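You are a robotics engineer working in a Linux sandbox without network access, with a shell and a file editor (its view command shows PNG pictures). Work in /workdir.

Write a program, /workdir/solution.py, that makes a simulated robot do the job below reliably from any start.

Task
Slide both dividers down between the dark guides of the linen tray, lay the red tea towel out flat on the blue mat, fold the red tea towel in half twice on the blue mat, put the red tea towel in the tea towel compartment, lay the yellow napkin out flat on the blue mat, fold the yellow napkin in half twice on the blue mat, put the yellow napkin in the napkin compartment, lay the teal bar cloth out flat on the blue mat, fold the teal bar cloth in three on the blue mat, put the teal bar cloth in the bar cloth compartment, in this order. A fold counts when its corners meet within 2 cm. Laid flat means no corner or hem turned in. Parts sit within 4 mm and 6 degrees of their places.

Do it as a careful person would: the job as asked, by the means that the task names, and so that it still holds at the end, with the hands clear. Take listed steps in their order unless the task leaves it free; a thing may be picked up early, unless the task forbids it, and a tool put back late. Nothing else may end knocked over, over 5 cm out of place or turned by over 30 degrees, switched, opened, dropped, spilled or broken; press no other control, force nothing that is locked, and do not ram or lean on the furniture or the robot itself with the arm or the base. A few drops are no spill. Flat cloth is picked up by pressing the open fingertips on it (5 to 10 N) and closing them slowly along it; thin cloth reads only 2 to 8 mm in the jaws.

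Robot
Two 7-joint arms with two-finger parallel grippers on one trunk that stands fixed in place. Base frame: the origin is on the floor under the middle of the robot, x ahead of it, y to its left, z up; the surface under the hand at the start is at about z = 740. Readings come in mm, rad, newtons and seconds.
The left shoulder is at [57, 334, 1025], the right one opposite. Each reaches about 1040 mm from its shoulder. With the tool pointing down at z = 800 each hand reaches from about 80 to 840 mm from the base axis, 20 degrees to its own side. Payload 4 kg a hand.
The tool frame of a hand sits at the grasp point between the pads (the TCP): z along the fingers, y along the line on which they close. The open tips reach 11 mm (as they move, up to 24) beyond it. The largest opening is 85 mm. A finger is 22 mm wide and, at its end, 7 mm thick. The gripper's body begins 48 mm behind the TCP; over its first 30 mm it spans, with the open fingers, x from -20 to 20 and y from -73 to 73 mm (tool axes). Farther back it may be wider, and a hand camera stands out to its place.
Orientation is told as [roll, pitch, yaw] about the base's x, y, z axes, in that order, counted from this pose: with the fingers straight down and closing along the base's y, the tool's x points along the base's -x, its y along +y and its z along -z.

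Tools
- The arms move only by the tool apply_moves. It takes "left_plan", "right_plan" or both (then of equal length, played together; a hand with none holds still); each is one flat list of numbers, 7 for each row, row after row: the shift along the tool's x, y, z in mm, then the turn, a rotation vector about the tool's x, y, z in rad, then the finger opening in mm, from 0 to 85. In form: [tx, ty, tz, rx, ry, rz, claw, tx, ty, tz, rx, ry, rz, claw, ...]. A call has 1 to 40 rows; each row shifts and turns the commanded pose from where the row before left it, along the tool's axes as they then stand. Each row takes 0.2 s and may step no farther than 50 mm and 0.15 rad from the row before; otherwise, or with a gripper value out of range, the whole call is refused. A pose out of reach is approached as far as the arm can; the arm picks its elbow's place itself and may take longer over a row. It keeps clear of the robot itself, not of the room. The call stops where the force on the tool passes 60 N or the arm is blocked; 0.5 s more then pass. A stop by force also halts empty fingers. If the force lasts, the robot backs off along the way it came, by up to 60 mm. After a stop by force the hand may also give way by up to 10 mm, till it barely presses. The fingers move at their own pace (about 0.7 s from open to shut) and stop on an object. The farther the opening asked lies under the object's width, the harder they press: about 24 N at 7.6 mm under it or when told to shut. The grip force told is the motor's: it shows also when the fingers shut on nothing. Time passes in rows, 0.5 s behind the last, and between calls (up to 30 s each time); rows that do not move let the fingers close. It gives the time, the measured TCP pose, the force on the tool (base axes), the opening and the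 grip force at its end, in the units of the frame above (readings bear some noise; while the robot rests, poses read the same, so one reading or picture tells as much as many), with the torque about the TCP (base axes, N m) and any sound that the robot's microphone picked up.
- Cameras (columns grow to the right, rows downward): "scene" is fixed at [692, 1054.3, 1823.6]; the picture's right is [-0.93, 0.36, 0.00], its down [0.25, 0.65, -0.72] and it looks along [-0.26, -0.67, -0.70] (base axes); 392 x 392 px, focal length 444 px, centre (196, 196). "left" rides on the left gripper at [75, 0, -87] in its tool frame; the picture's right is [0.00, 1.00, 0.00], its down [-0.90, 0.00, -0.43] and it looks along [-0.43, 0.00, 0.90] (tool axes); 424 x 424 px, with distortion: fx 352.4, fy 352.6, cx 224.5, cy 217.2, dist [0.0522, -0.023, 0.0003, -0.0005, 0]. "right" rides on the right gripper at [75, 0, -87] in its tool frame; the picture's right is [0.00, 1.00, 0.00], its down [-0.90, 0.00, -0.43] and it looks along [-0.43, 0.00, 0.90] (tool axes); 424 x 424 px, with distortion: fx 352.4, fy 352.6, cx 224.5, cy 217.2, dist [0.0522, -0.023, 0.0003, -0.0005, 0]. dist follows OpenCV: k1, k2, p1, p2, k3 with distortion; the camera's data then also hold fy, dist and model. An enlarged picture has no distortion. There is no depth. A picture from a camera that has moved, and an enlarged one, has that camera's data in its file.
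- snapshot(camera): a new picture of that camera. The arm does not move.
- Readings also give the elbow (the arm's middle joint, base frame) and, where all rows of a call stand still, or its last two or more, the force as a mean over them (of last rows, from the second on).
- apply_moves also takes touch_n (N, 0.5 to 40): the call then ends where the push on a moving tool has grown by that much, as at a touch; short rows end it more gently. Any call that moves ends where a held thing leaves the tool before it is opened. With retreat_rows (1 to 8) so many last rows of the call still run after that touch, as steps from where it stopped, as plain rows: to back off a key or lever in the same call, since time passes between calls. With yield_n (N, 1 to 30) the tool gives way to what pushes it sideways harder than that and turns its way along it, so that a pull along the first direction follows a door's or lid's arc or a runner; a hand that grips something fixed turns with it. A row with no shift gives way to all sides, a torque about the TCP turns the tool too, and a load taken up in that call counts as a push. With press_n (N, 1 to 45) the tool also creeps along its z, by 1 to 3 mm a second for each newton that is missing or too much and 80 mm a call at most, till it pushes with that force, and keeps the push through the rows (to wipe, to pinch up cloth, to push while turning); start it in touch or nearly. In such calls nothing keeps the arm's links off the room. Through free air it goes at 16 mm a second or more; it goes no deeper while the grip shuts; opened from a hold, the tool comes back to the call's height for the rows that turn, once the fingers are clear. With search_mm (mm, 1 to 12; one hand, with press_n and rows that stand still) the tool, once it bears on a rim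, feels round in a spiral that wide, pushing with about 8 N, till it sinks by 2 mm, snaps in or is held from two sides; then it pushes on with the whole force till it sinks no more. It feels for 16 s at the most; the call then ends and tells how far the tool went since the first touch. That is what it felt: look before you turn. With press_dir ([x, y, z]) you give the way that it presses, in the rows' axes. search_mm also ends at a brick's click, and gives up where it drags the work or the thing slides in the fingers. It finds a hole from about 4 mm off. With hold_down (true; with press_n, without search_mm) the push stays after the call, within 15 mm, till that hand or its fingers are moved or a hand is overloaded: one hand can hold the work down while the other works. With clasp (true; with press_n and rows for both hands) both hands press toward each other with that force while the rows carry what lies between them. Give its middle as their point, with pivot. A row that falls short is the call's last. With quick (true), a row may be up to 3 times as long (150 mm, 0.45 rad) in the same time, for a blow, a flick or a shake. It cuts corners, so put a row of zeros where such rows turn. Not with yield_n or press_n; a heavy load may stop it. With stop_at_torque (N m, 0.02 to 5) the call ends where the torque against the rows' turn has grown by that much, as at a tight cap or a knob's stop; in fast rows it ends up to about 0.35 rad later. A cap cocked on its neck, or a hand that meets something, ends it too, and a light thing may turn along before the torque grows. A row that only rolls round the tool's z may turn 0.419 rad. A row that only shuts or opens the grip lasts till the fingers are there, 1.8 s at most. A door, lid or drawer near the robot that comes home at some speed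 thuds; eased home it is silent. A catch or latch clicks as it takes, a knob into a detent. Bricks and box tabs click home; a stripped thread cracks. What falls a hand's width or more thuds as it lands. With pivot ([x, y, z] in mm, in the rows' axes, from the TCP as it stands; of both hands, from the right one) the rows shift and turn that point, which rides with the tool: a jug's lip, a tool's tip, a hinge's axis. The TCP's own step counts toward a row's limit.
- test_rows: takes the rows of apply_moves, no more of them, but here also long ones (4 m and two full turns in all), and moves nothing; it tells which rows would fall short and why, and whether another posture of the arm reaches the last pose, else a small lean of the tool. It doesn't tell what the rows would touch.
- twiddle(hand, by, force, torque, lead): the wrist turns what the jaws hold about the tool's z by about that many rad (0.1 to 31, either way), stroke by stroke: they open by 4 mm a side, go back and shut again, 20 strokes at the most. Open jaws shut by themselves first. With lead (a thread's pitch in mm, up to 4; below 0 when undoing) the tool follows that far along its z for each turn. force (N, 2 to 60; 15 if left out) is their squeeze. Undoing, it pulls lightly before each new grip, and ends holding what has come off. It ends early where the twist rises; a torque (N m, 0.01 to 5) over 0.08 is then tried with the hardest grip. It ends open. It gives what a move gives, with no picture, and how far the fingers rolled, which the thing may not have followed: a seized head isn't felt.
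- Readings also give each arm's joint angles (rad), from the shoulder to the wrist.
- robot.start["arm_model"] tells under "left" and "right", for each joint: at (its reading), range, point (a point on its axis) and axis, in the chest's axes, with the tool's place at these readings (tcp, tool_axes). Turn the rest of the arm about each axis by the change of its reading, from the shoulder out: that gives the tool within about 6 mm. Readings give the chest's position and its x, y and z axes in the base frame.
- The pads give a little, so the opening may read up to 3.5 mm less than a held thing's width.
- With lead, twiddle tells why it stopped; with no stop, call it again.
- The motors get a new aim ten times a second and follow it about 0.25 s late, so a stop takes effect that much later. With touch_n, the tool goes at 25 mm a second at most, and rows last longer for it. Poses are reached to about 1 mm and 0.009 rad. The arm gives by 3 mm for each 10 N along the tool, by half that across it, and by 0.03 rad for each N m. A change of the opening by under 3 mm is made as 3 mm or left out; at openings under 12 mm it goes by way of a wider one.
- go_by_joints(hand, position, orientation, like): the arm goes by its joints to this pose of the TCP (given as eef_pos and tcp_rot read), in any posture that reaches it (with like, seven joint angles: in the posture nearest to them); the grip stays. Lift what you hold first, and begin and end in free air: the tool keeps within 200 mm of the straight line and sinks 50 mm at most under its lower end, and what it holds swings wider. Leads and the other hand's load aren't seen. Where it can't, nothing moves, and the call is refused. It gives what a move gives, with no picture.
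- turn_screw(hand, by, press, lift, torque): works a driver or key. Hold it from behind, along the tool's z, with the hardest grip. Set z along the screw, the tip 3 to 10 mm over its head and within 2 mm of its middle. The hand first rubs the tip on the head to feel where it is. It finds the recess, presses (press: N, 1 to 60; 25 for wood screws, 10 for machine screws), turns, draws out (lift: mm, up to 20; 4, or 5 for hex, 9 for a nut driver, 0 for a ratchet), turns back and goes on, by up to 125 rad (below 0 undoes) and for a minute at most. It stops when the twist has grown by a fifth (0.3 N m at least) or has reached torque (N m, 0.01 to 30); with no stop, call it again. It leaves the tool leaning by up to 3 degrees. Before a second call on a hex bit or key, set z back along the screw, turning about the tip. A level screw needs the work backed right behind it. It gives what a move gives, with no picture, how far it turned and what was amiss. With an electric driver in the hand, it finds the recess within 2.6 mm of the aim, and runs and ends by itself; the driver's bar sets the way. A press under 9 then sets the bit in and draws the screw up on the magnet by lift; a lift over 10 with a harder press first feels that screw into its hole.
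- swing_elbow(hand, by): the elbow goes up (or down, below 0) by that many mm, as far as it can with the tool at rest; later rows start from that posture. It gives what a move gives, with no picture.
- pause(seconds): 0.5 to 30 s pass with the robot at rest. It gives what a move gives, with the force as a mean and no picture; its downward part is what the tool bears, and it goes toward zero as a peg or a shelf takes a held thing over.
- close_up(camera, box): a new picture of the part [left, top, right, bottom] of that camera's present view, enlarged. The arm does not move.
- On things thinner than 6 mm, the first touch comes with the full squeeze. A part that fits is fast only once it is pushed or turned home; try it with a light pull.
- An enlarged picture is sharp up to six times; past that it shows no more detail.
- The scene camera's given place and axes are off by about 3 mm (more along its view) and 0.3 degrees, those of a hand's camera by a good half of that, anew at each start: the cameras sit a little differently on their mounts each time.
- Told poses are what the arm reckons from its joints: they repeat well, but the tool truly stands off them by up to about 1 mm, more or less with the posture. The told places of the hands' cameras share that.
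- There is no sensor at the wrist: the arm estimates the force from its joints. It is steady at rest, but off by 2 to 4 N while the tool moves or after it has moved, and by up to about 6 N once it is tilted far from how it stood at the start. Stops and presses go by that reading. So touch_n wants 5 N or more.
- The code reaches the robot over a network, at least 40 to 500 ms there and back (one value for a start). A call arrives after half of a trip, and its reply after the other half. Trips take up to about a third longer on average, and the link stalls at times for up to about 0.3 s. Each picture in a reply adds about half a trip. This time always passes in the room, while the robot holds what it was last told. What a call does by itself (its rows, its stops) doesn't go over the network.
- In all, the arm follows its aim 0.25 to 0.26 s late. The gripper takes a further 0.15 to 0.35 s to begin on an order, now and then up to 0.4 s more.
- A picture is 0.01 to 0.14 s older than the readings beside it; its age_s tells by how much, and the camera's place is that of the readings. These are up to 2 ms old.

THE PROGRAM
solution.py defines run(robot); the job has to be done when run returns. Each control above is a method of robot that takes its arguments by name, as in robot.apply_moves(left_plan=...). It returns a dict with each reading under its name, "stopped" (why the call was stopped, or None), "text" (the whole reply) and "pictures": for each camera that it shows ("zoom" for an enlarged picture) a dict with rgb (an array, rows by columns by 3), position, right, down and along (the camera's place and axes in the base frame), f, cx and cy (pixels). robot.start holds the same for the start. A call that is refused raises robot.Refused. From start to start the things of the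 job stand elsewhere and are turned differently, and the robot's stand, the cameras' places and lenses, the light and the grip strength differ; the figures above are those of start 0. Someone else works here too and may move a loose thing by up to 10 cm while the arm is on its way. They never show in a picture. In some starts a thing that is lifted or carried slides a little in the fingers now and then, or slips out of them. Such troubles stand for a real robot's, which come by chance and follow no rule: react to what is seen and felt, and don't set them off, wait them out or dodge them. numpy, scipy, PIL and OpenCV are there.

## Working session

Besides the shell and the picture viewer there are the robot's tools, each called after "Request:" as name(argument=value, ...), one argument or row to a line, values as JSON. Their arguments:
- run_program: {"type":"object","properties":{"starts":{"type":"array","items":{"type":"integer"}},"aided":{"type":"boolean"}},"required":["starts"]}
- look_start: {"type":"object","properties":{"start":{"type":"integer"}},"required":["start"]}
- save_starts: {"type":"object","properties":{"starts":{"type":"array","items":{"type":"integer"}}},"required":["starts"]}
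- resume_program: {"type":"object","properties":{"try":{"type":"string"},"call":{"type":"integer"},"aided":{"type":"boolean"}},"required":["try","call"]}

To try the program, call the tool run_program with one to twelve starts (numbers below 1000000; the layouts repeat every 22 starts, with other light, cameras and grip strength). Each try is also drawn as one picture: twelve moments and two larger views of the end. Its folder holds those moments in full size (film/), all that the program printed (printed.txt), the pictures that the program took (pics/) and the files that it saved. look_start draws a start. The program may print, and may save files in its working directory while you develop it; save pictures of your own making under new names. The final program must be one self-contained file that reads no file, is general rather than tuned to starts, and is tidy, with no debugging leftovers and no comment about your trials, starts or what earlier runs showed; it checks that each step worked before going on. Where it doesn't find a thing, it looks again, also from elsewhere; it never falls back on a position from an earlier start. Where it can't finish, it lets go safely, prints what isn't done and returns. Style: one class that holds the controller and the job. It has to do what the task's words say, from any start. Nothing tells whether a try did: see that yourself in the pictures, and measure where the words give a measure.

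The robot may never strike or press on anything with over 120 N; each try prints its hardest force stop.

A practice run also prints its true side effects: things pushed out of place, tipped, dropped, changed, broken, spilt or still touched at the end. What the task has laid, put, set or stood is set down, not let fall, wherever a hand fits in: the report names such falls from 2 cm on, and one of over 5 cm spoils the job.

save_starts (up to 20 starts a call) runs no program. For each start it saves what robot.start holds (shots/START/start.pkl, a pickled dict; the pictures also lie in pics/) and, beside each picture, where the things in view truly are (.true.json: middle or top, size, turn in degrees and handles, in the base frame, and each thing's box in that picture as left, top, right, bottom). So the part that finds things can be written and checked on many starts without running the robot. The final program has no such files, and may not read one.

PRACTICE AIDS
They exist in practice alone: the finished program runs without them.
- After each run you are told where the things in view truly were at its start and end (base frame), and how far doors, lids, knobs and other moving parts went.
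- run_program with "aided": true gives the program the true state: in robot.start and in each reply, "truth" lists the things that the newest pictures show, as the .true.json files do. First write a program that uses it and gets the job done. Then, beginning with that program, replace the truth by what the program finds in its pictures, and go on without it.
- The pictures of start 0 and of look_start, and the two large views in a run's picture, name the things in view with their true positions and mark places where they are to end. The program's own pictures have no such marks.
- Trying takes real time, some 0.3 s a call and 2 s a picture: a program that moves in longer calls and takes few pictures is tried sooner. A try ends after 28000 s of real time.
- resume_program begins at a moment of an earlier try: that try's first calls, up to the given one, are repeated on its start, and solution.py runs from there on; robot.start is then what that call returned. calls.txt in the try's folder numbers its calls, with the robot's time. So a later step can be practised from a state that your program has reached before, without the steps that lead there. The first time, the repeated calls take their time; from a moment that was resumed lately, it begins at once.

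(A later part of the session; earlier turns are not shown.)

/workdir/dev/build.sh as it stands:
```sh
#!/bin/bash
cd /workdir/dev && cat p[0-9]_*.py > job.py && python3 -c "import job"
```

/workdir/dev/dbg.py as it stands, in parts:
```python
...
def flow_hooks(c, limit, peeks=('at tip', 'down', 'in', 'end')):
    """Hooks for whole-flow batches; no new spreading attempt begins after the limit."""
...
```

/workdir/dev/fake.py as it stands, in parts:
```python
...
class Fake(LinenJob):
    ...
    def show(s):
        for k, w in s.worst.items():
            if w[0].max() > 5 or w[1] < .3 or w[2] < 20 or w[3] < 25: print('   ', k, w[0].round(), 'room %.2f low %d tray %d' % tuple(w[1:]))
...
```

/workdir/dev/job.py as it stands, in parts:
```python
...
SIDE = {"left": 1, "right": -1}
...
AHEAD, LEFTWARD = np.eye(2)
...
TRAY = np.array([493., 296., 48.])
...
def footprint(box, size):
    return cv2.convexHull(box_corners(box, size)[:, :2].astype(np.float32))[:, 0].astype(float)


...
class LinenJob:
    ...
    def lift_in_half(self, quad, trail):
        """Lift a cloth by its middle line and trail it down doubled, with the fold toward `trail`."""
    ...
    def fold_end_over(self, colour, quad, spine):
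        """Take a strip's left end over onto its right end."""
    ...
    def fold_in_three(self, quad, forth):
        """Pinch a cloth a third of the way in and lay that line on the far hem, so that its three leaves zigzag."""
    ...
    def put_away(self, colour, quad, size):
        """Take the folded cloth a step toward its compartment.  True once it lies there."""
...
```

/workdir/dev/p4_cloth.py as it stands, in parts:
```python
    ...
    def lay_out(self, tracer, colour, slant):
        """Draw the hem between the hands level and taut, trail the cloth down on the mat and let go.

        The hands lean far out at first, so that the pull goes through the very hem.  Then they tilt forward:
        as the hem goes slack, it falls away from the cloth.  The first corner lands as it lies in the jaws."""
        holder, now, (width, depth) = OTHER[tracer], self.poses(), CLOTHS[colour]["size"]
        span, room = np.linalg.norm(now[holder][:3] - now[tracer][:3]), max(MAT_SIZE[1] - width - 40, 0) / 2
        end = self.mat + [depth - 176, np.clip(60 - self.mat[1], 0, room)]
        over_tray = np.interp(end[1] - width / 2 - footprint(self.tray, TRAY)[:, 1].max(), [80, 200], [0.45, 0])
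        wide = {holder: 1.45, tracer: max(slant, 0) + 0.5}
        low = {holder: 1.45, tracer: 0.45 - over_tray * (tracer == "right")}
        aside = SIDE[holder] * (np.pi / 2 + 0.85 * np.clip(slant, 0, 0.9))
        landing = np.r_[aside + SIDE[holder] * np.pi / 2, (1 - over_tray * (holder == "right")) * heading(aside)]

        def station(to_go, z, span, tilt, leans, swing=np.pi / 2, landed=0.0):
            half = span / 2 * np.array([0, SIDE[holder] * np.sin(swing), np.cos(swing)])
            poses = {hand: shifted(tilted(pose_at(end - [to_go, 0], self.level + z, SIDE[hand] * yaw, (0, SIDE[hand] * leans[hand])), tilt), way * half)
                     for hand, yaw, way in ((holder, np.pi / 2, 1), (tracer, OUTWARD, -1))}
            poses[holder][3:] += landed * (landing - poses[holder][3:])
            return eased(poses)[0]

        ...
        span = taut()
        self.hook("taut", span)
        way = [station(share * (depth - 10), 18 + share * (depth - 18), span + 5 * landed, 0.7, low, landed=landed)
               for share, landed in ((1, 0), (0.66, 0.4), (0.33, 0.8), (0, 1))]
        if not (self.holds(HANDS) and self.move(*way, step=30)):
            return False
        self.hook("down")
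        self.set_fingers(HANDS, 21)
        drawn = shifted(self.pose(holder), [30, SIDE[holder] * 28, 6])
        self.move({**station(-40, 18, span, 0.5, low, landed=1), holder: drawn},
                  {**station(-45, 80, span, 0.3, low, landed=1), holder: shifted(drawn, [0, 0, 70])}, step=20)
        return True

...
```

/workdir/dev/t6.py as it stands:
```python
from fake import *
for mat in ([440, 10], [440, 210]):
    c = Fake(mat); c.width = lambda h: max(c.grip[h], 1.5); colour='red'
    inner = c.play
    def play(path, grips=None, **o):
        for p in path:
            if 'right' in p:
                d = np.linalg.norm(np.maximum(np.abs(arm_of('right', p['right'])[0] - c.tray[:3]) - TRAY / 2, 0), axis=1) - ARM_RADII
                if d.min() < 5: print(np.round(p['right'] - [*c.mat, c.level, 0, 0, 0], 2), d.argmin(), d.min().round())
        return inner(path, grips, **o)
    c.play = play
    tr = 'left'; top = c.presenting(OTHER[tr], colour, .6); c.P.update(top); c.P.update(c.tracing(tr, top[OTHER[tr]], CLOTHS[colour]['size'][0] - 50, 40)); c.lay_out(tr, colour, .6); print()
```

```bash
cd /workdir; python3 - <<'EOF'
p='/workdir/dev/p4_cloth.py'; s=open(p).read()
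s=s.replace('''        over_tray = np.interp(end[1] - width / 2 - footprint(self.tray, TRAY)[:, 1].max(), [80, 200], [0.45, 0])
''','''        cramped = {"left": 0, "right": np.interp(end[1] - width / 2 - footprint(self.tray, TRAY)[:, 1].max(), [80, 200], [0.45, 0])}
''')
s=s.replace('''tracer: 0.45 - over_tray * (tracer == "right")}''','''tracer: 0.45 - cramped[tracer]}''')
s=s.replace('''(1 - over_tray * (holder == "right"))''','''(1 - cramped[holder])''')
s=s.replace('''[30, SIDE[holder] * 28, 6])''','''[34, SIDE[holder] * (28 - 45 * cramped[holder]), 8])''')
open(p,'w').write(s)
EOF
dev/build.sh; cd dev; python3 t6.py; cat > t7.py <<'EOF'
from fake import *
for mat in ([440, 10], [440, 210], [490, -140], [390, 10]):
    c = Fake(mat); print(mat); c.tray_has_moved = lambda: False; c.is_put_away = lambda *a: True; c.width = lambda h: max(c.grip[h], 3.5)
    c.shape_in = lambda *a: dict(outline=np.vstack([np.linspace(c.q[k], c.q[(k + 1) % 4], 100) for k in range(4)])); c.picture = lambda cam: None
    def rect(mid, sx, sy): return c.mat + mid + np.array([[-1, -1], [1, -1], [1, 1], [-1, 1]]) * [sx / 2, sy / 2]
    for colour, w, d in (('red', 412, 273), ('yellow', 275, 275)):
        c.lift_in_half(rect([-20, 14], d, w), AHEAD); y = min(230 - w / 2, 50)
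        c.q = rect([-77, y], d / 2, w); c.fold_end_over(colour, c.q, AHEAD)
        print(c.put_away(colour, rect([-77, y - w / 4], d / 2, w / 2), None), c.put_away(colour, rect([-77, -94 + w / 4], d / 2, w / 2), None)); c.show(); c.worst = {}
    c.fold_in_three(rect([-30, 50], 247, 247), AHEAD); print(c.put_away('teal', rect([50, 50], 86, 247), None)); c.show()
EOF
python3 t7.py
```

```text
[  97.   -189.     18.     -3.65   -0.27   -0.48] 4 -0.0
[  97.   -189.     18.     -3.65   -0.27   -0.48] 4 -0.0
[ 108.33 -191.58   20.67   -3.65   -0.27   -0.48] 4 1.0
[ 119.67 -194.17   23.33   -3.65   -0.27   -0.48] 4 2.0
[ 131.   -196.75   26.     -3.65   -0.27   -0.48] 4 4.0

[  79.64 -202.9    34.83   -3.59   -0.25   -0.52] 2 1.0
[  97.   -203.     18.     -3.65   -0.27   -0.48] 4 -4.0
[  97.   -203.     18.     -3.65   -0.27   -0.48] 4 -4.0
[ 108.33 -205.58   20.67   -3.65   -0.27   -0.48] 2 -3.0
[ 119.67 -208.17   23.33   -3.65   -0.27   -0.48] 2 -6.0
[ 131.   -210.75   26.     -3.65   -0.27   -0.48] 2 -8.0
[ 131.   -210.75   43.5    -3.65   -0.27   -0.48] 2 4.0

[440, 10]
False True
    let_go [0. 0. 0. 0. 0. 0. 0.] room 1.22 low 44 tray -20
    scoop [0. 0. 0. 0. 0. 0. 0.] room 0.72 low -10 tray 13
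    fold_end_over [0. 0. 0. 0. 0. 0. 0.] room 0.94 low -10 tray 231
    carry [0. 0. 0. 0. 0. 0. 0.] room 1.31 low -10 tray -20
True True
    travel [0. 0. 0. 0. 0. 0. 0.] room 0.71 low 79 tray 20
    let_go [0. 0. 0. 0. 0. 0. 0.] room 1.06 low 5 tray -28
    scoop [0. 0. 0. 0. 0. 0. 0.] room 0.78 low -10 tray 13
    fold_end_over [0. 0. 0. 0. 0. 0. 0.] room 0.93 low -10 tray 240
    carry [0. 0. 0. 0. 0. 0. 0.] room 1.31 low -10 tray -28
True
    travel [0. 0. 0. 0. 0. 0. 0.] room 0.83 low 79 tray 20
    carry_strip [0. 0. 0. 0. 0. 0. 0.] room 0.43 low 78 tray -14
[440, 210]
False True
    let_go [0. 0. 0. 0. 0. 0. 0.] room 0.91 low 44 tray -20
    scoop [0. 0. 0. 0. 0. 0. 0.] room 0.56 low -10 tray 13
    fold_end_over [0. 0. 0. 0. 0. 0. 0.] room 0.69 low -10 tray 231
    carry [0. 0. 0. 0. 0. 0. 0.] room 1.87 low -10 tray -20
True True
    travel [0. 0. 0. 0. 4. 0. 0.] room 0.53 low 79 tray 20
    let_go [0. 0. 0. 0. 0. 0. 0.] room 0.80 low 5 tray -28
    scoop [0. 0. 0. 0. 0. 0. 0.] room 0.57 low -10 tray 13
    fold_end_over [0. 0. 0. 0. 0. 0. 0.] room 0.62 low -10 tray 236
    carry [0. 0. 0. 0. 0. 0. 0.] room 1.87 low -10 tray -28
True
    travel [0. 0. 0. 0. 8. 0. 0.] room 0.57 low 79 tray 20
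    let_go [0. 0. 0. 0. 6. 0. 0.] room 0.93 low 54 tray 117
    carry_strip [0. 0. 0. 0. 0. 0. 0.] room 0.55 low 78 tray -14
[490, -140]
False True
    travel [ 0. 11.  0.  0.  0.  0.  0.] room 0.81 low 97 tray 59
    let_go [0. 8. 0. 0. 7. 0. 0.] room 1.12 low 44 tray -14
    scoop [0. 0. 0. 0. 0. 0. 0.] room 0.79 low -10 tray 13
    fold_end_over [0. 0. 0. 0. 0. 0. 0.] room 1.32 low -10 tray 231
    carry [0. 0. 0. 0. 1. 0. 0.] room 1.03 low -10 tray -14
True True
    travel [ 0. 10.  0.  0.  9.  0.  0.] room 0.81 low 79 tray 20
    let_go [0. 7. 0. 0. 0. 0. 0.] room 1.06 low 5 tray -28
    scoop [0. 0. 0. 0. 0. 0. 0.] room 0.79 low -10 tray 13
    fold_end_over [0. 0. 0. 0. 0. 0. 0.] room 1.36 low -10 tray 240
    carry [0. 0. 0. 0. 0. 0. 0.] room 1.03 low -10 tray -28
True
    travel [0. 0. 0. 0. 0. 0. 0.] room 0.85 low 79 tray 20
    carry_strip [0. 0. 0. 0. 0. 0. 0.] room 0.50 low 46 tray -14
[390, 10]
False True
    let_go [0. 0. 0. 0. 0. 0. 0.] room 1.18 low 44 tray -20
    scoop [ 0.  0.  0. 24.  0.  0.  0.] room 0.65 low -10 tray 13
    fold_end_over [11.  0.  0.  0.  0.  0.  0.] room 0.86 low -10 tray 231
    carry [ 0.  0.  0. 16.  0.  0.  0.] room 1.27 low -10 tray -20
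True True
    travel [0. 0. 0. 0. 0. 0. 0.] room 0.64 low 79 tray 20
    let_go [0. 0. 0. 0. 0. 0. 0.] room 1.01 low 5 tray -28
    scoop [11.  0.  0. 24.  0.  0.  0.] room 0.70 low -10 tray 13
    fold_end_over [15.  0.  0.  0.  0.  0.  0.] room 0.84 low -10 tray 240
    carry [ 0.  0.  0. 16.  0.  0.  0.] room 1.27 low -10 tray -28
True
    travel [0. 0. 0. 0. 0. 0. 0.] room 0.74 low 79 tray 20
    carry_strip [0. 0. 0. 0. 0. 0. 0.] room 0.35 low 78 tray -14
```

Request:
run_program(
  starts=[84,85,86,87,88,89,90,91,92,93,94,95],
  aided=true,
)

```text
start 84: the program ran to its end; ended at 732 s after 282 calls; force stops 0; side effects: none; picture: runs/061_start84/film.png
truly, at the start (base frame, mm): bamboo divider middle [705.0, -185.0, 766.0], turned -90.0 degrees; bamboo divider middle [755.0, -186.0, 766.0], turned -90.0 degrees; red tea towel middle [630.0, 338.0, 757.0], its own corners [[714.0, 385.0, 741.0], [755.0, 340.0, 743.0], [683.0, 256.0, 741.0], [502.0, 357.0, 741.0]], 24% lying open; blue mat top [440.0, -90.0, 742.0], turned -90.0 degrees; tea towel compartment top [676.0, -510.0, 748.0], turned -90.0 degrees; yellow napkin middle [364.0, 275.0, 755.0], its own corners [[353.0, 360.0, 741.0], [323.0, 237.0, 741.0], [379.0, 218.0, 765.0], [417.0, 378.0, 741.0]], 29% lying open; napkin compartment top [495.0, -510.0, 748.0], turned -90.0 degrees; teal bar cloth middle [752.0, 64.0, 763.0], its own corners [[815.0, 57.0, 744.0], [722.0, 11.0, 745.0], [813.0, 47.0, 749.0], [723.0, 176.0, 745.0]], 27% lying open; bar cloth compartment top [344.0, -510.0, 748.0], turned -90.0 degrees; divider rest middle [730.0, -186.0, 750.0], turned -90.0 degrees; bamboo linen tray middle [525.0, -510.0, 764.0], turned -90.0 degrees
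truly, at the end (base frame, mm): bamboo divider middle [586.0, -509.0, 768.0], turned 90.0 degrees; bamboo divider middle [405.0, -508.0, 768.0], turned 90.0 degrees; red tea towel middle [422.0, -168.0, 753.0], its own corners [[395.0, -72.0, 744.0], [455.0, -161.0, 744.0], [506.0, -8.0, 746.0], [445.0, -264.0, 766.0]], 25% lying open; blue mat top [440.0, -90.0, 742.0], turned -90.0 degrees; tea towel compartment top [676.0, -510.0, 748.0], turned -90.0 degrees; yellow napkin middle [364.0, 275.0, 755.0], its own corners [[353.0, 360.0, 741.0], [323.0, 237.0, 741.0], [379.0, 218.0, 765.0], [417.0, 378.0, 741.0]], 29% lying open; napkin compartment top [495.0, -510.0, 748.0], turned -90.0 degrees; teal bar cloth middle [752.0, 64.0, 763.0], its own corners [[815.0, 57.0, 744.0], [722.0, 11.0, 745.0], [813.0, 47.0, 749.0], [723.0, 176.0, 745.0]], 27% lying open; bar cloth compartment top [344.0, -510.0, 748.0], turned -90.0 degrees; bamboo linen tray middle [525.0, -510.0, 764.0], turned -90.0 degrees

start 85: the program ran to its end; ended at 829 s after 395 calls; force stops 0; side effects: none; picture: runs/061_start85/film.png
truly, at the start (base frame, mm): bamboo divider middle [652.0, -52.0, 766.0], turned -97.0 degrees; bamboo divider middle [701.0, -58.0, 766.0], turned -97.0 degrees; red tea towel middle [604.0, 455.0, 758.0], its own corners [[697.0, 488.0, 741.0], [721.0, 436.0, 744.0], [644.0, 395.0, 748.0], [477.0, 509.0, 741.0]], 23% lying open; blue mat top [390.0, 10.0, 742.0], turned -90.0 degrees; tea towel compartment top [626.0, -410.0, 748.0], turned -90.0 degrees; yellow napkin middle [326.0, 436.0, 758.0], its own corners [[318.0, 515.0, 741.0], [278.0, 405.0, 742.0], [304.0, 337.0, 742.0], [399.0, 526.0, 742.0]], 30% lying open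; napkin compartment top [445.0, -410.0, 748.0], turned -90.0 degrees; teal bar cloth middle [719.0, 178.0, 763.0], its own corners [[791.0, 170.0, 744.0], [694.0, 100.0, 745.0], [762.0, 143.0, 773.0], [674.0, 292.0, 743.0]], 30% lying open; bar cloth compartment top [294.0, -410.0, 748.0], turned -90.0 degrees; divider rest middle [677.0, -55.0, 750.0], turned -97.0 degrees; bamboo linen tray middle [475.0, -410.0, 764.0], turned -90.0 degrees
truly, at the end (base frame, mm): bamboo divider middle [536.0, -407.0, 768.0], turned 90.0 degrees; bamboo divider middle [355.0, -406.0, 768.0], turned 90.0 degrees; red tea towel middle [604.0, 455.0, 758.0], its own corners [[697.0, 488.0, 741.0], [721.0, 436.0, 744.0], [644.0, 395.0, 748.0], [477.0, 509.0, 741.0]], 23% lying open; blue mat top [390.0, 10.0, 742.0], turned -90.0 degrees; tea towel compartment top [626.0, -409.0, 748.0], turned -90.0 degrees; yellow napkin middle [312.0, 37.0, 749.0], its own corners [[232.0, 51.0, 761.0], [258.0, -61.0, 748.0], [264.0, -73.0, 743.0], [240.0, 48.0, 755.0]], 33% lying open; napkin compartment top [445.0, -408.0, 748.0], turned -90.0 degrees; teal bar cloth middle [719.0, 178.0, 763.0], its own corners [[791.0, 170.0, 744.0], [694.0, 100.0, 745.0], [762.0, 143.0, 773.0], [674.0, 292.0, 743.0]], 30% lying open; bar cloth compartment top [294.0, -407.0, 748.0], turned -90.0 degrees; bamboo linen tray middle [475.0, -408.0, 764.0], turned -90.0 degrees

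start 86: the program ran to its end; ended at 968 s after 432 calls; force stops 0; side effects: none; picture: runs/061_start86/film.png
truly, at the start (base frame, mm): bamboo divider middle [722.0, -53.0, 766.0], turned -66.0 degrees; bamboo divider middle [768.0, -33.0, 766.0], turned -66.0 degrees; red tea towel middle [632.0, 439.0, 759.0], its own corners [[719.0, 463.0, 741.0], [743.0, 404.0, 741.0], [679.0, 342.0, 741.0], [538.0, 476.0, 763.0]], 23% lying open; blue mat top [440.0, 10.0, 742.0], turned -90.0 degrees; tea towel compartment top [676.0, -410.0, 748.0], turned -90.0 degrees; yellow napkin middle [354.0, 432.0, 756.0], its own corners [[344.0, 520.0, 741.0], [296.0, 396.0, 742.0], [372.0, 316.0, 759.0], [412.0, 474.0, 741.0]], 33% lying open; napkin compartment top [495.0, -410.0, 748.0], turned -90.0 degrees; teal bar cloth middle [711.0, 174.0, 763.0], its own corners [[775.0, 189.0, 743.0], [706.0, 115.0, 743.0], [775.0, 168.0, 782.0], [655.0, 276.0, 743.0]], 26% lying open; bar cloth compartment top [344.0, -410.0, 748.0], turned -90.0 degrees; bamboo linen tray middle [525.0, -410.0, 764.0], turned -90.0 degrees
truly, at the end (base frame, mm): bamboo divider middle [585.0, -408.0, 768.0], turned -90.0 degrees; bamboo divider middle [405.0, -409.0, 768.0], turned -90.0 degrees; red tea towel middle [672.0, -358.0, 763.0], its own corners [[646.0, -491.0, 749.0], [646.0, -510.0, 755.0], [646.0, -480.0, 760.0], [705.0, -254.0, 795.0]], 26% lying open; blue mat top [440.0, 10.0, 742.0], turned -90.0 degrees; tea towel compartment top [676.0, -410.0, 748.0], turned -90.0 degrees; yellow napkin middle [354.0, 432.0, 756.0], its own corners [[344.0, 520.0, 741.0], [296.0, 396.0, 742.0], [372.0, 316.0, 759.0], [412.0, 474.0, 741.0]], 33% lying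 open; napkin compartment top [495.0, -409.0, 748.0], turned -90.0 degrees; teal bar cloth middle [345.0, -417.0, 761.0], its own corners [[388.0, -299.0, 751.0], [310.0, -297.0, 771.0], [305.0, -531.0, 764.0], [380.0, -534.0, 751.0]], 33% lying open; bar cloth compartment top [344.0, -409.0, 748.0], turned -90.0 degrees; bamboo linen tray middle [525.0, -409.0, 764.0], turned -90.0 degrees

start 87: the program ran to its end; ended at 959 s after 422 calls; force stops 0; side effects: none; picture: runs/061_start87/film.png
truly, at the start (base frame, mm): bamboo divider middle [725.0, -66.0, 766.0], turned -110.0 degrees; bamboo divider middle [772.0, -83.0, 766.0], turned -110.0 degrees; red tea towel middle [672.0, 401.0, 759.0], its own corners [[761.0, 451.0, 741.0], [792.0, 396.0, 741.0], [718.0, 306.0, 763.0], [531.0, 425.0, 741.0]], 26% lying open; blue mat top [440.0, 10.0, 742.0], turned -90.0 degrees; tea towel compartment top [676.0, -410.0, 748.0], turned -90.0 degrees; yellow napkin middle [389.0, 370.0, 756.0], its own corners [[362.0, 441.0, 741.0], [320.0, 310.0, 748.0], [397.0, 317.0, 771.0], [429.0, 441.0, 742.0]], 29% lying open; napkin compartment top [495.0, -410.0, 748.0], turned -90.0 degrees; teal bar cloth middle [732.0, 177.0, 763.0], its own corners [[790.0, 198.0, 743.0], [723.0, 120.0, 743.0], [797.0, 173.0, 754.0], [692.0, 289.0, 746.0]], 26% lying open; bar cloth compartment top [344.0, -410.0, 748.0], turned -90.0 degrees; bamboo linen tray middle [525.0, -410.0, 764.0], turned -90.0 degrees
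truly, at the end (base frame, mm): bamboo divider middle [585.0, -410.0, 768.0], turned -90.0 degrees; bamboo divider middle [404.0, -409.0, 768.0], turned 90.0 degrees; red tea towel middle [676.0, -387.0, 755.0], its own corners [[608.0, -475.0, 756.0], [627.0, -482.0, 756.0], [621.0, -505.0, 757.0], [612.0, -493.0, 757.0]], 27% lying open; blue mat top [440.0, 10.0, 742.0], turned -90.0 degrees; tea towel compartment top [676.0, -410.0, 748.0], turned -90.0 degrees; yellow napkin middle [388.0, 370.0, 756.0], its own corners [[362.0, 441.0, 741.0], [320.0, 309.0, 746.0], [389.0, 312.0, 753.0], [429.0, 441.0, 742.0]], 29% lying open; napkin compartment top [495.0, -409.0, 748.0], turned -90.0 degrees; teal bar cloth middle [732.0, 177.0, 763.0], its own corners [[790.0, 198.0, 743.0], [723.0, 120.0, 743.0], [797.0, 173.0, 754.0], [692.0, 289.0, 746.0]], 26% lying open; bar cloth compartment top [344.0, -409.0, 748.0], turned -90.0 degrees; bamboo linen tray middle [525.0, -409.0, 764.0], turned -90.0 degrees

start 88: the program ran to its end; ended at 757 s after 447 calls; force stops 0; side effects: none; picture: runs/061_start88/film.png
truly, at the start (base frame, mm): bamboo divider middle [712.0, -68.0, 766.0], turned -89.0 degrees; bamboo divider middle [762.0, -68.0, 766.0], turned -89.0 degrees; red tea towel middle [656.0, 425.0, 757.0], its own corners [[727.0, 494.0, 741.0], [773.0, 451.0, 748.0], [735.0, 358.0, 741.0], [574.0, 442.0, 745.0]], 23% lying open; blue mat top [440.0, 10.0, 742.0], turned -90.0 degrees; tea towel compartment top [676.0, -410.0, 748.0], turned -90.0 degrees; yellow napkin middle [392.0, 437.0, 756.0], its own corners [[359.0, 529.0, 741.0], [352.0, 403.0, 742.0], [441.0, 320.0, 741.0], [436.0, 550.0, 741.0]], 37% lying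 open; napkin compartment top [495.0, -410.0, 748.0], turned -90.0 degrees; teal bar cloth middle [699.0, 153.0, 764.0], its own corners [[766.0, 145.0, 744.0], [678.0, 99.0, 745.0], [760.0, 135.0, 763.0], [671.0, 265.0, 743.0]], 26% lying open; bar cloth compartment top [344.0, -410.0, 748.0], turned -90.0 degrees; bamboo linen tray middle [525.0, -410.0, 764.0], turned -90.0 degrees
truly, at the end (base frame, mm): bamboo divider middle [586.0, -408.0, 768.0], turned 90.0 degrees; bamboo divider middle [405.0, -408.0, 768.0], turned -90.0 degrees; red tea towel middle [656.0, 425.0, 757.0], its own corners [[727.0, 494.0, 741.0], [773.0, 451.0, 748.0], [735.0, 358.0, 741.0], [574.0, 442.0, 745.0]], 23% lying open; blue mat top [440.0, 10.0, 742.0], turned -90.0 degrees; tea towel compartment top [676.0, -410.0, 748.0], turned -90.0 degrees; yellow napkin middle [418.0, 10.0, 761.0], its own corners [[447.0, 68.0, 765.0], [354.0, 2.0, 743.0], [425.0, 76.0, 762.0], [473.0, 44.0, 743.0]], 19% lying open; napkin compartment top [495.0, -410.0, 748.0], turned -90.0 degrees; teal bar cloth middle [699.0, 153.0, 764.0], its own corners [[766.0, 145.0, 744.0], [678.0, 99.0, 745.0], [760.0, 135.0, 763.0], [671.0, 265.0, 743.0]], 26% lying open; bar cloth compartment top [344.0, -410.0, 748.0], turned -90.0 degrees; bamboo linen tray middle [525.0, -410.0, 764.0], turned -90.0 degrees

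start 89: the program ran to its end; ended at 560 s after 275 calls; force stops 0; side effects: none; picture: runs/061_start89/film.png
truly, at the start (base frame, mm): bamboo divider middle [743.0, -114.0, 766.0], turned -101.0 degrees; bamboo divider middle [792.0, -124.0, 766.0], turned -101.0 degrees; red tea towel middle [656.0, 362.0, 758.0], its own corners [[732.0, 419.0, 741.0], [763.0, 350.0, 741.0], [724.0, 280.0, 741.0], [620.0, 453.0, 742.0]], 23% lying open; blue mat top [490.0, -40.0, 742.0], turned -90.0 degrees; tea towel compartment top [726.0, -460.0, 748.0], turned -90.0 degrees; yellow napkin middle [430.0, 330.0, 755.0], its own corners [[402.0, 426.0, 741.0], [385.0, 292.0, 743.0], [434.0, 267.0, 758.0], [477.0, 432.0, 741.0]], 33% lying open; napkin compartment top [545.0, -460.0, 748.0], turned -90.0 degrees; teal bar cloth middle [764.0, 107.0, 762.0], its own corners [[835.0, 109.0, 744.0], [753.0, 18.0, 746.0], [820.0, 66.0, 760.0], [694.0, 223.0, 746.0]], 27% lying open; bar cloth compartment top [394.0, -460.0, 748.0], turned -90.0 degrees; divider rest middle [768.0, -119.0, 750.0], turned -101.0 degrees
truly, at the end (base frame, mm): bamboo divider middle [491.0, -61.0, 762.0], turned 90.0 degrees; bamboo divider middle [794.0, -125.0, 766.0], turned -102.0 degrees; red tea towel middle [656.0, 362.0, 758.0], its own corners [[732.0, 419.0, 741.0], [763.0, 350.0, 741.0], [724.0, 280.0, 741.0], [620.0, 453.0, 742.0]], 23% lying open; blue mat top [490.0, -40.0, 742.0], turned -90.0 degrees; tea towel compartment top [726.0, -459.0, 748.0], turned -90.0 degrees; yellow napkin middle [430.0, 330.0, 755.0], its own corners [[402.0, 426.0, 741.0], [385.0, 292.0, 743.0], [434.0, 267.0, 758.0], [477.0, 432.0, 741.0]], 33% lying open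; napkin compartment top [545.0, -459.0, 748.0], turned -90.0 degrees; teal bar cloth middle [764.0, 107.0, 762.0], its own corners [[835.0, 109.0, 744.0], [753.0, 18.0, 746.0], [820.0, 66.0, 760.0], [694.0, 223.0, 747.0]], 27% lying open; bar cloth compartment top [394.0, -459.0, 748.0], turned -90.0 degrees; divider rest middle [769.0, -120.0, 750.0], turned -102.0 degrees; bamboo linen tray middle [575.0, -459.0, 764.0], turned -90.0 degrees
EXC Stuck('a divider does not go between its guides')

start 90: the program ran to its end; ended at 903 s after 493 calls; force stops 0; side effects: none; picture: runs/061_start90/film.png
truly, at the start (base frame, mm): bamboo divider middle [711.0, -56.0, 766.0], turned -65.0 degrees; bamboo divider middle [757.0, -35.0, 766.0], turned -65.0 degrees; red tea towel middle [654.0, 419.0, 755.0], its own corners [[726.0, 487.0, 741.0], [770.0, 435.0, 741.0], [735.0, 330.0, 741.0], [550.0, 465.0, 743.0]], 25% lying open; blue mat top [440.0, 10.0, 742.0], turned -90.0 degrees; tea towel compartment top [676.0, -410.0, 748.0], turned -90.0 degrees; yellow napkin middle [379.0, 402.0, 758.0], its own corners [[377.0, 485.0, 741.0], [338.0, 364.0, 742.0], [397.0, 299.0, 754.0], [420.0, 491.0, 741.0]], 28% lying open; napkin compartment top [495.0, -410.0, 748.0], turned -90.0 degrees; teal bar cloth middle [728.0, 152.0, 765.0], its own corners [[793.0, 160.0, 744.0], [719.0, 98.0, 745.0], [790.0, 156.0, 766.0], [673.0, 251.0, 743.0]], 24% lying open; bar cloth compartment top [344.0, -410.0, 748.0], turned -90.0 degrees; divider rest middle [734.0, -46.0, 750.0], turned -65.0 degrees; bamboo linen tray middle [525.0, -410.0, 764.0], turned -90.0 degrees
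truly, at the end (base frame, mm): bamboo divider middle [586.0, -409.0, 768.0], turned 90.0 degrees; bamboo divider middle [405.0, -409.0, 768.0], turned -90.0 degrees; red tea towel middle [663.0, -370.0, 763.0], its own corners [[607.0, -506.0, 749.0], [634.0, -505.0, 754.0], [627.0, -478.0, 752.0], [607.0, -266.0, 790.0]], 26% lying open; blue mat top [440.0, 10.0, 742.0], turned -90.0 degrees; tea towel compartment top [676.0, -409.0, 748.0], turned -90.0 degrees; yellow napkin middle [379.0, 402.0, 758.0], its own corners [[377.0, 485.0, 741.0], [338.0, 364.0, 742.0], [397.0, 299.0, 754.0], [420.0, 491.0, 741.0]], 28% lying open; napkin compartment top [495.0, -409.0, 748.0], turned -90.0 degrees; teal bar cloth middle [728.0, 152.0, 765.0], its own corners [[793.0, 160.0, 744.0], [719.0, 98.0, 745.0], [790.0, 156.0, 767.0], [673.0, 251.0, 743.0]], 24% lying open; bar cloth compartment top [344.0, -409.0, 748.0], turned -90.0 degrees; bamboo linen tray middle [525.0, -409.0, 764.0], turned -90.0 degrees

start 91: the program ran to its end; ended at 936 s after 479 calls; force stops 0; side effects: none; picture: runs/061_start91/film.png
truly, at the start (base frame, mm): bamboo divider middle [692.0, -176.0, 766.0], turned -81.0 degrees; bamboo divider middle [742.0, -168.0, 766.0], turned -81.0 degrees; red tea towel middle [682.0, 337.0, 759.0], its own corners [[765.0, 388.0, 741.0], [808.0, 345.0, 741.0], [750.0, 287.0, 741.0], [547.0, 354.0, 741.0]], 26% lying open; blue mat top [440.0, -90.0, 742.0], turned -90.0 degrees; tea towel compartment top [676.0, -510.0, 748.0], turned -90.0 degrees; yellow napkin middle [405.0, 322.0, 756.0], its own corners [[330.0, 390.0, 741.0], [383.0, 275.0, 743.0], [509.0, 236.0, 741.0], [401.0, 430.0, 742.0]], 36% lying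 open; napkin compartment top [495.0, -510.0, 748.0], turned -90.0 degrees; teal bar cloth middle [761.0, 68.0, 761.0], its own corners [[820.0, 80.0, 750.0], [759.0, -16.0, 745.0], [827.0, 65.0, 754.0], [681.0, 166.0, 743.0]], 25% lying open; bar cloth compartment top [344.0, -510.0, 748.0], turned -90.0 degrees; divider rest middle [717.0, -172.0, 750.0], turned -81.0 degrees; bamboo linen tray middle [525.0, -510.0, 764.0], turned -90.0 degrees
truly, at the end (base frame, mm): bamboo divider middle [586.0, -508.0, 768.0], turned 90.0 degrees; bamboo divider middle [405.0, -509.0, 768.0], turned 90.0 degrees; red tea towel middle [682.0, 337.0, 759.0], its own corners [[765.0, 388.0, 741.0], [808.0, 345.0, 741.0], [750.0, 287.0, 741.0], [547.0, 354.0, 741.0]], 26% lying open; blue mat top [440.0, -90.0, 742.0], turned -90.0 degrees; tea towel compartment top [676.0, -509.0, 748.0], turned -90.0 degrees; yellow napkin middle [375.0, -31.0, 746.0], its own corners [[318.0, 107.0, 745.0], [327.0, -164.0, 743.0], [321.0, -177.0, 743.0], [308.0, 90.0, 763.0]], 48% lying open; napkin compartment top [495.0, -509.0, 748.0], turned -90.0 degrees; teal bar cloth middle [761.0, 68.0, 761.0], its own corners [[820.0, 80.0, 750.0], [759.0, -16.0, 745.0], [827.0, 65.0, 754.0], [681.0, 166.0, 743.0]], 25% lying open; bar cloth compartment top [344.0, -509.0, 748.0], turned -90.0 degrees; bamboo linen tray middle [525.0, -509.0, 764.0], turned -90.0 degrees

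start 92: the program ran to its end; ended at 786 s after 370 calls; force stops 0; side effects: none; picture: runs/061_start92/film.png
truly, at the start (base frame, mm): bamboo divider middle [699.0, -155.0, 766.0], turned -109.0 degrees; bamboo divider middle [747.0, -171.0, 766.0], turned -109.0 degrees; red tea towel middle [635.0, 327.0, 758.0], its own corners [[724.0, 353.0, 741.0], [736.0, 281.0, 741.0], [690.0, 245.0, 743.0], [520.0, 372.0, 741.0]], 23% lying open; blue mat top [440.0, -90.0, 742.0], turned -90.0 degrees; tea towel compartment top [676.0, -510.0, 748.0], turned -90.0 degrees; yellow napkin middle [360.0, 354.0, 754.0], its own corners [[302.0, 429.0, 741.0], [333.0, 314.0, 742.0], [389.0, 319.0, 777.0], [365.0, 485.0, 741.0]], 38% lying open; napkin compartment top [495.0, -510.0, 748.0], turned -90.0 degrees; teal bar cloth middle [730.0, 55.0, 764.0], its own corners [[795.0, 49.0, 744.0], [712.0, 0.0, 745.0], [790.0, 42.0, 764.0], [703.0, 166.0, 744.0]], 25% lying open; bar cloth compartment top [344.0, -510.0, 748.0], turned -90.0 degrees; bamboo linen tray middle [525.0, -510.0, 764.0], turned -90.0 degrees; divider rest middle [723.0, -163.0, 750.0], turned -109.0 degrees
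truly, at the end (base frame, mm): bamboo divider middle [586.0, -508.0, 768.0], turned 90.0 degrees; bamboo divider middle [405.0, -509.0, 768.0], turned -90.0 degrees; red tea towel middle [635.0, 327.0, 758.0], its own corners [[724.0, 353.0, 741.0], [736.0, 281.0, 741.0], [690.0, 245.0, 743.0], [520.0, 372.0, 741.0]], 23% lying open; blue mat top [440.0, -90.0, 742.0], turned -90.0 degrees; tea towel compartment top [676.0, -510.0, 748.0], turned -90.0 degrees; yellow napkin middle [360.0, 354.0, 754.0], its own corners [[302.0, 429.0, 741.0], [333.0, 314.0, 742.0], [389.0, 319.0, 777.0], [365.0, 485.0, 741.0]], 38% lying open; napkin compartment top [495.0, -510.0, 748.0], turned -90.0 degrees; teal bar cloth middle [346.0, -510.0, 762.0], its own corners [[392.0, -386.0, 751.0], [303.0, -390.0, 759.0], [301.0, -632.0, 760.0], [396.0, -628.0, 752.0]], 38% lying open; bar cloth compartment top [344.0, -510.0, 748.0], turned -90.0 degrees; bamboo linen tray middle [525.0, -510.0, 764.0], turned -90.0 degrees

start 93: the program ran to its end; ended at 919 s after 408 calls; force stops 0; side effects: none; picture: runs/061_start93/film.png
truly, at the start (base frame, mm): bamboo divider middle [714.0, -142.0, 766.0], turned -99.0 degrees; bamboo divider middle [763.0, -150.0, 766.0], turned -99.0 degrees; red tea towel middle [634.0, 351.0, 758.0], its own corners [[725.0, 367.0, 741.0], [753.0, 306.0, 741.0], [673.0, 256.0, 741.0], [524.0, 395.0, 741.0]], 24% lying open; blue mat top [440.0, -90.0, 742.0], turned -90.0 degrees; tea towel compartment top [676.0, -510.0, 748.0], turned -90.0 degrees; yellow napkin middle [363.0, 344.0, 756.0], its own corners [[308.0, 414.0, 741.0], [327.0, 292.0, 743.0], [379.0, 293.0, 763.0], [418.0, 431.0, 741.0]], 30%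 lying open; napkin compartment top [495.0, -510.0, 748.0], turned -90.0 degrees; teal bar cloth middle [735.0, 51.0, 767.0], its own corners [[800.0, 75.0, 743.0], [723.0, 1.0, 744.0], [797.0, 62.0, 783.0], [684.0, 157.0, 743.0]], 27% lying open; bar cloth compartment top [344.0, -510.0, 748.0], turned -90.0 degrees; bamboo linen tray middle [525.0, -510.0, 764.0], turned -90.0 degrees; divider rest middle [739.0, -146.0, 750.0], turned -99.0 degrees
truly, at the end (base frame, mm): bamboo divider middle [586.0, -509.0, 768.0], turned 90.0 degrees; bamboo divider middle [405.0, -509.0, 768.0], turned -90.0 degrees; red tea towel middle [663.0, -489.0, 755.0], its own corners [[609.0, -595.0, 751.0], [591.0, -598.0, 755.0], [593.0, -562.0, 755.0], [619.0, -579.0, 752.0]], 27% lying open; blue mat top [440.0, -90.0, 742.0], turned -90.0 degrees; tea towel compartment top [676.0, -510.0, 748.0], turned -90.0 degrees; yellow napkin middle [363.0, 344.0, 756.0], its own corners [[308.0, 414.0, 741.0], [327.0, 292.0, 743.0], [379.0, 293.0, 763.0], [418.0, 431.0, 741.0]], 30% lying open; napkin compartment top [495.0, -510.0, 748.0], turned -90.0 degrees; teal bar cloth middle [731.0, 45.0, 763.0], its own corners [[800.0, 74.0, 743.0], [724.0, -5.0, 744.0], [789.0, 49.0, 785.0], [677.0, 157.0, 743.0]], 30% lying open; bar cloth compartment top [344.0, -510.0, 748.0], turned -90.0 degrees; bamboo linen tray middle [525.0, -510.0, 764.0], turned -90.0 degrees

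start 94: the program ran to its end; ended at 490 s after 239 calls; force stops 0; side effects: linen tray was pushed out of place; picture: runs/061_start94/film.png
truly, at the start (base frame, mm): bamboo divider middle [695.0, 100.0, 766.0], turned -96.0 degrees; bamboo divider middle [745.0, 95.0, 766.0], turned -96.0 degrees; red tea towel middle [673.0, 631.0, 757.0], its own corners [[758.0, 675.0, 741.0], [796.0, 627.0, 741.0], [730.0, 548.0, 741.0], [534.0, 645.0, 741.0]], 26% lying open; blue mat top [440.0, 210.0, 742.0], turned -90.0 degrees; tea towel compartment top [676.0, -210.0, 748.0], turned -90.0 degrees; yellow napkin middle [354.0, 641.0, 756.0], its own corners [[327.0, 733.0, 741.0], [307.0, 609.0, 742.0], [457.0, 544.0, 741.0], [392.0, 754.0, 743.0]], 37% lying open; napkin compartment top [495.0, -210.0, 748.0], turned -90.0 degrees; teal bar cloth middle [753.0, 364.0, 764.0], its own corners [[821.0, 357.0, 744.0], [735.0, 313.0, 745.0], [816.0, 349.0, 772.0], [729.0, 476.0, 743.0]], 26% lying open; bar cloth compartment top [344.0, -210.0, 748.0], turned -90.0 degrees; bamboo linen tray middle [525.0, -210.0, 764.0], turned -90.0 degrees
truly, at the end (base frame, mm): bamboo divider middle [482.0, 79.0, 745.0], turned 89.0 degrees; bamboo divider middle [440.0, 121.0, 762.0], turned -90.0 degrees; red tea towel middle [673.0, 631.0, 757.0], its own corners [[758.0, 675.0, 741.0], [796.0, 627.0, 741.0], [730.0, 548.0, 741.0], [534.0, 645.0, 741.0]], 26% lying open; blue mat top [440.0, 210.0, 742.0], turned -90.0 degrees; tea towel compartment top [695.0, -425.0, 747.0], turned -90.0 degrees; yellow napkin middle [354.0, 641.0, 756.0], its own corners [[327.0, 733.0, 741.0], [307.0, 609.0, 742.0], [457.0, 544.0, 741.0], [392.0, 754.0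, 743.0]], 37% lying open; napkin compartment top [514.0, -426.0, 747.0], turned -90.0 degrees; teal bar cloth middle [753.0, 364.0, 764.0], its own corners [[821.0, 357.0, 744.0], [735.0, 313.0, 745.0], [816.0, 349.0, 772.0], [729.0, 476.0, 743.0]], 26% lying open; bar cloth compartment top [363.0, -426.0, 747.0], turned -90.0 degrees; bamboo linen tray middle [544.0, -426.0, 763.0], turned -90.0 degrees
EXC Stuck('the linen tray is not to be seen')

start 95: the program ran to its end; ended at 781 s after 452 calls; force stops 0; side effects: none; picture: runs/061_start95/film.png
truly, at the start (base frame, mm): bamboo divider middle [719.0, -91.0, 766.0], turned -89.0 degrees; bamboo divider middle [769.0, -90.0, 766.0], turned -89.0 degrees; red tea towel middle [657.0, 391.0, 756.0], its own corners [[744.0, 446.0, 741.0], [776.0, 400.0, 747.0], [711.0, 297.0, 741.0], [520.0, 413.0, 741.0]], 26% lying open; blue mat top [490.0, -40.0, 742.0], turned -90.0 degrees; tea towel compartment top [726.0, -460.0, 748.0], turned -90.0 degrees; yellow napkin middle [386.0, 358.0, 754.0], its own corners [[361.0, 448.0, 741.0], [349.0, 322.0, 742.0], [443.0, 237.0, 741.0], [426.0, 473.0, 741.0]], 37% lying open; napkin compartment top [545.0, -460.0, 748.0], turned -90.0 degrees; teal bar cloth middle [807.0, 102.0, 762.0], its own corners [[868.0, 118.0, 743.0], [797.0, 28.0, 744.0], [870.0, 92.0, 747.0], [754.0, 225.0, 744.0]], 26% lying open; bar cloth compartment top [394.0, -460.0, 748.0], turned -90.0 degrees; bamboo linen tray middle [575.0, -460.0, 764.0], turned -90.0 degrees; divider rest middle [744.0, -91.0, 750.0], turned -89.0 degrees
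truly, at the end (base frame, mm): bamboo divider middle [635.0, -458.0, 768.0], turned 90.0 degrees; bamboo divider middle [454.0, -458.0, 768.0], turned -90.0 degrees; red tea towel middle [495.0, -43.0, 767.0], its own corners [[537.0, -16.0, 743.0], [501.0, -7.0, 743.0], [479.0, -176.0, 743.0], [476.0, -52.0, 785.0]], 18% lying open; blue mat top [490.0, -40.0, 742.0], turned -90.0 degrees; tea towel compartment top [726.0, -460.0, 748.0], turned -90.0 degrees; yellow napkin middle [386.0, 358.0, 754.0], its own corners [[361.0, 448.0, 741.0], [349.0, 322.0, 742.0], [443.0, 237.0, 741.0], [426.0, 473.0, 741.0]], 37% lying open; napkin compartment top [545.0, -460.0, 748.0], turned -90.0 degrees; teal bar cloth middle [392.0, -463.0, 759.0], its own corners [[426.0, -342.0, 751.0], [430.0, -580.0, 751.0], [370.0, -590.0, 770.0], [358.0, -345.0, 769.0]], 34% lying open; bar cloth compartment top [394.0, -460.0, 748.0], turned -90.0 degrees; bamboo linen tray middle [575.0, -460.0, 764.0], turned -90.0 degrees
```

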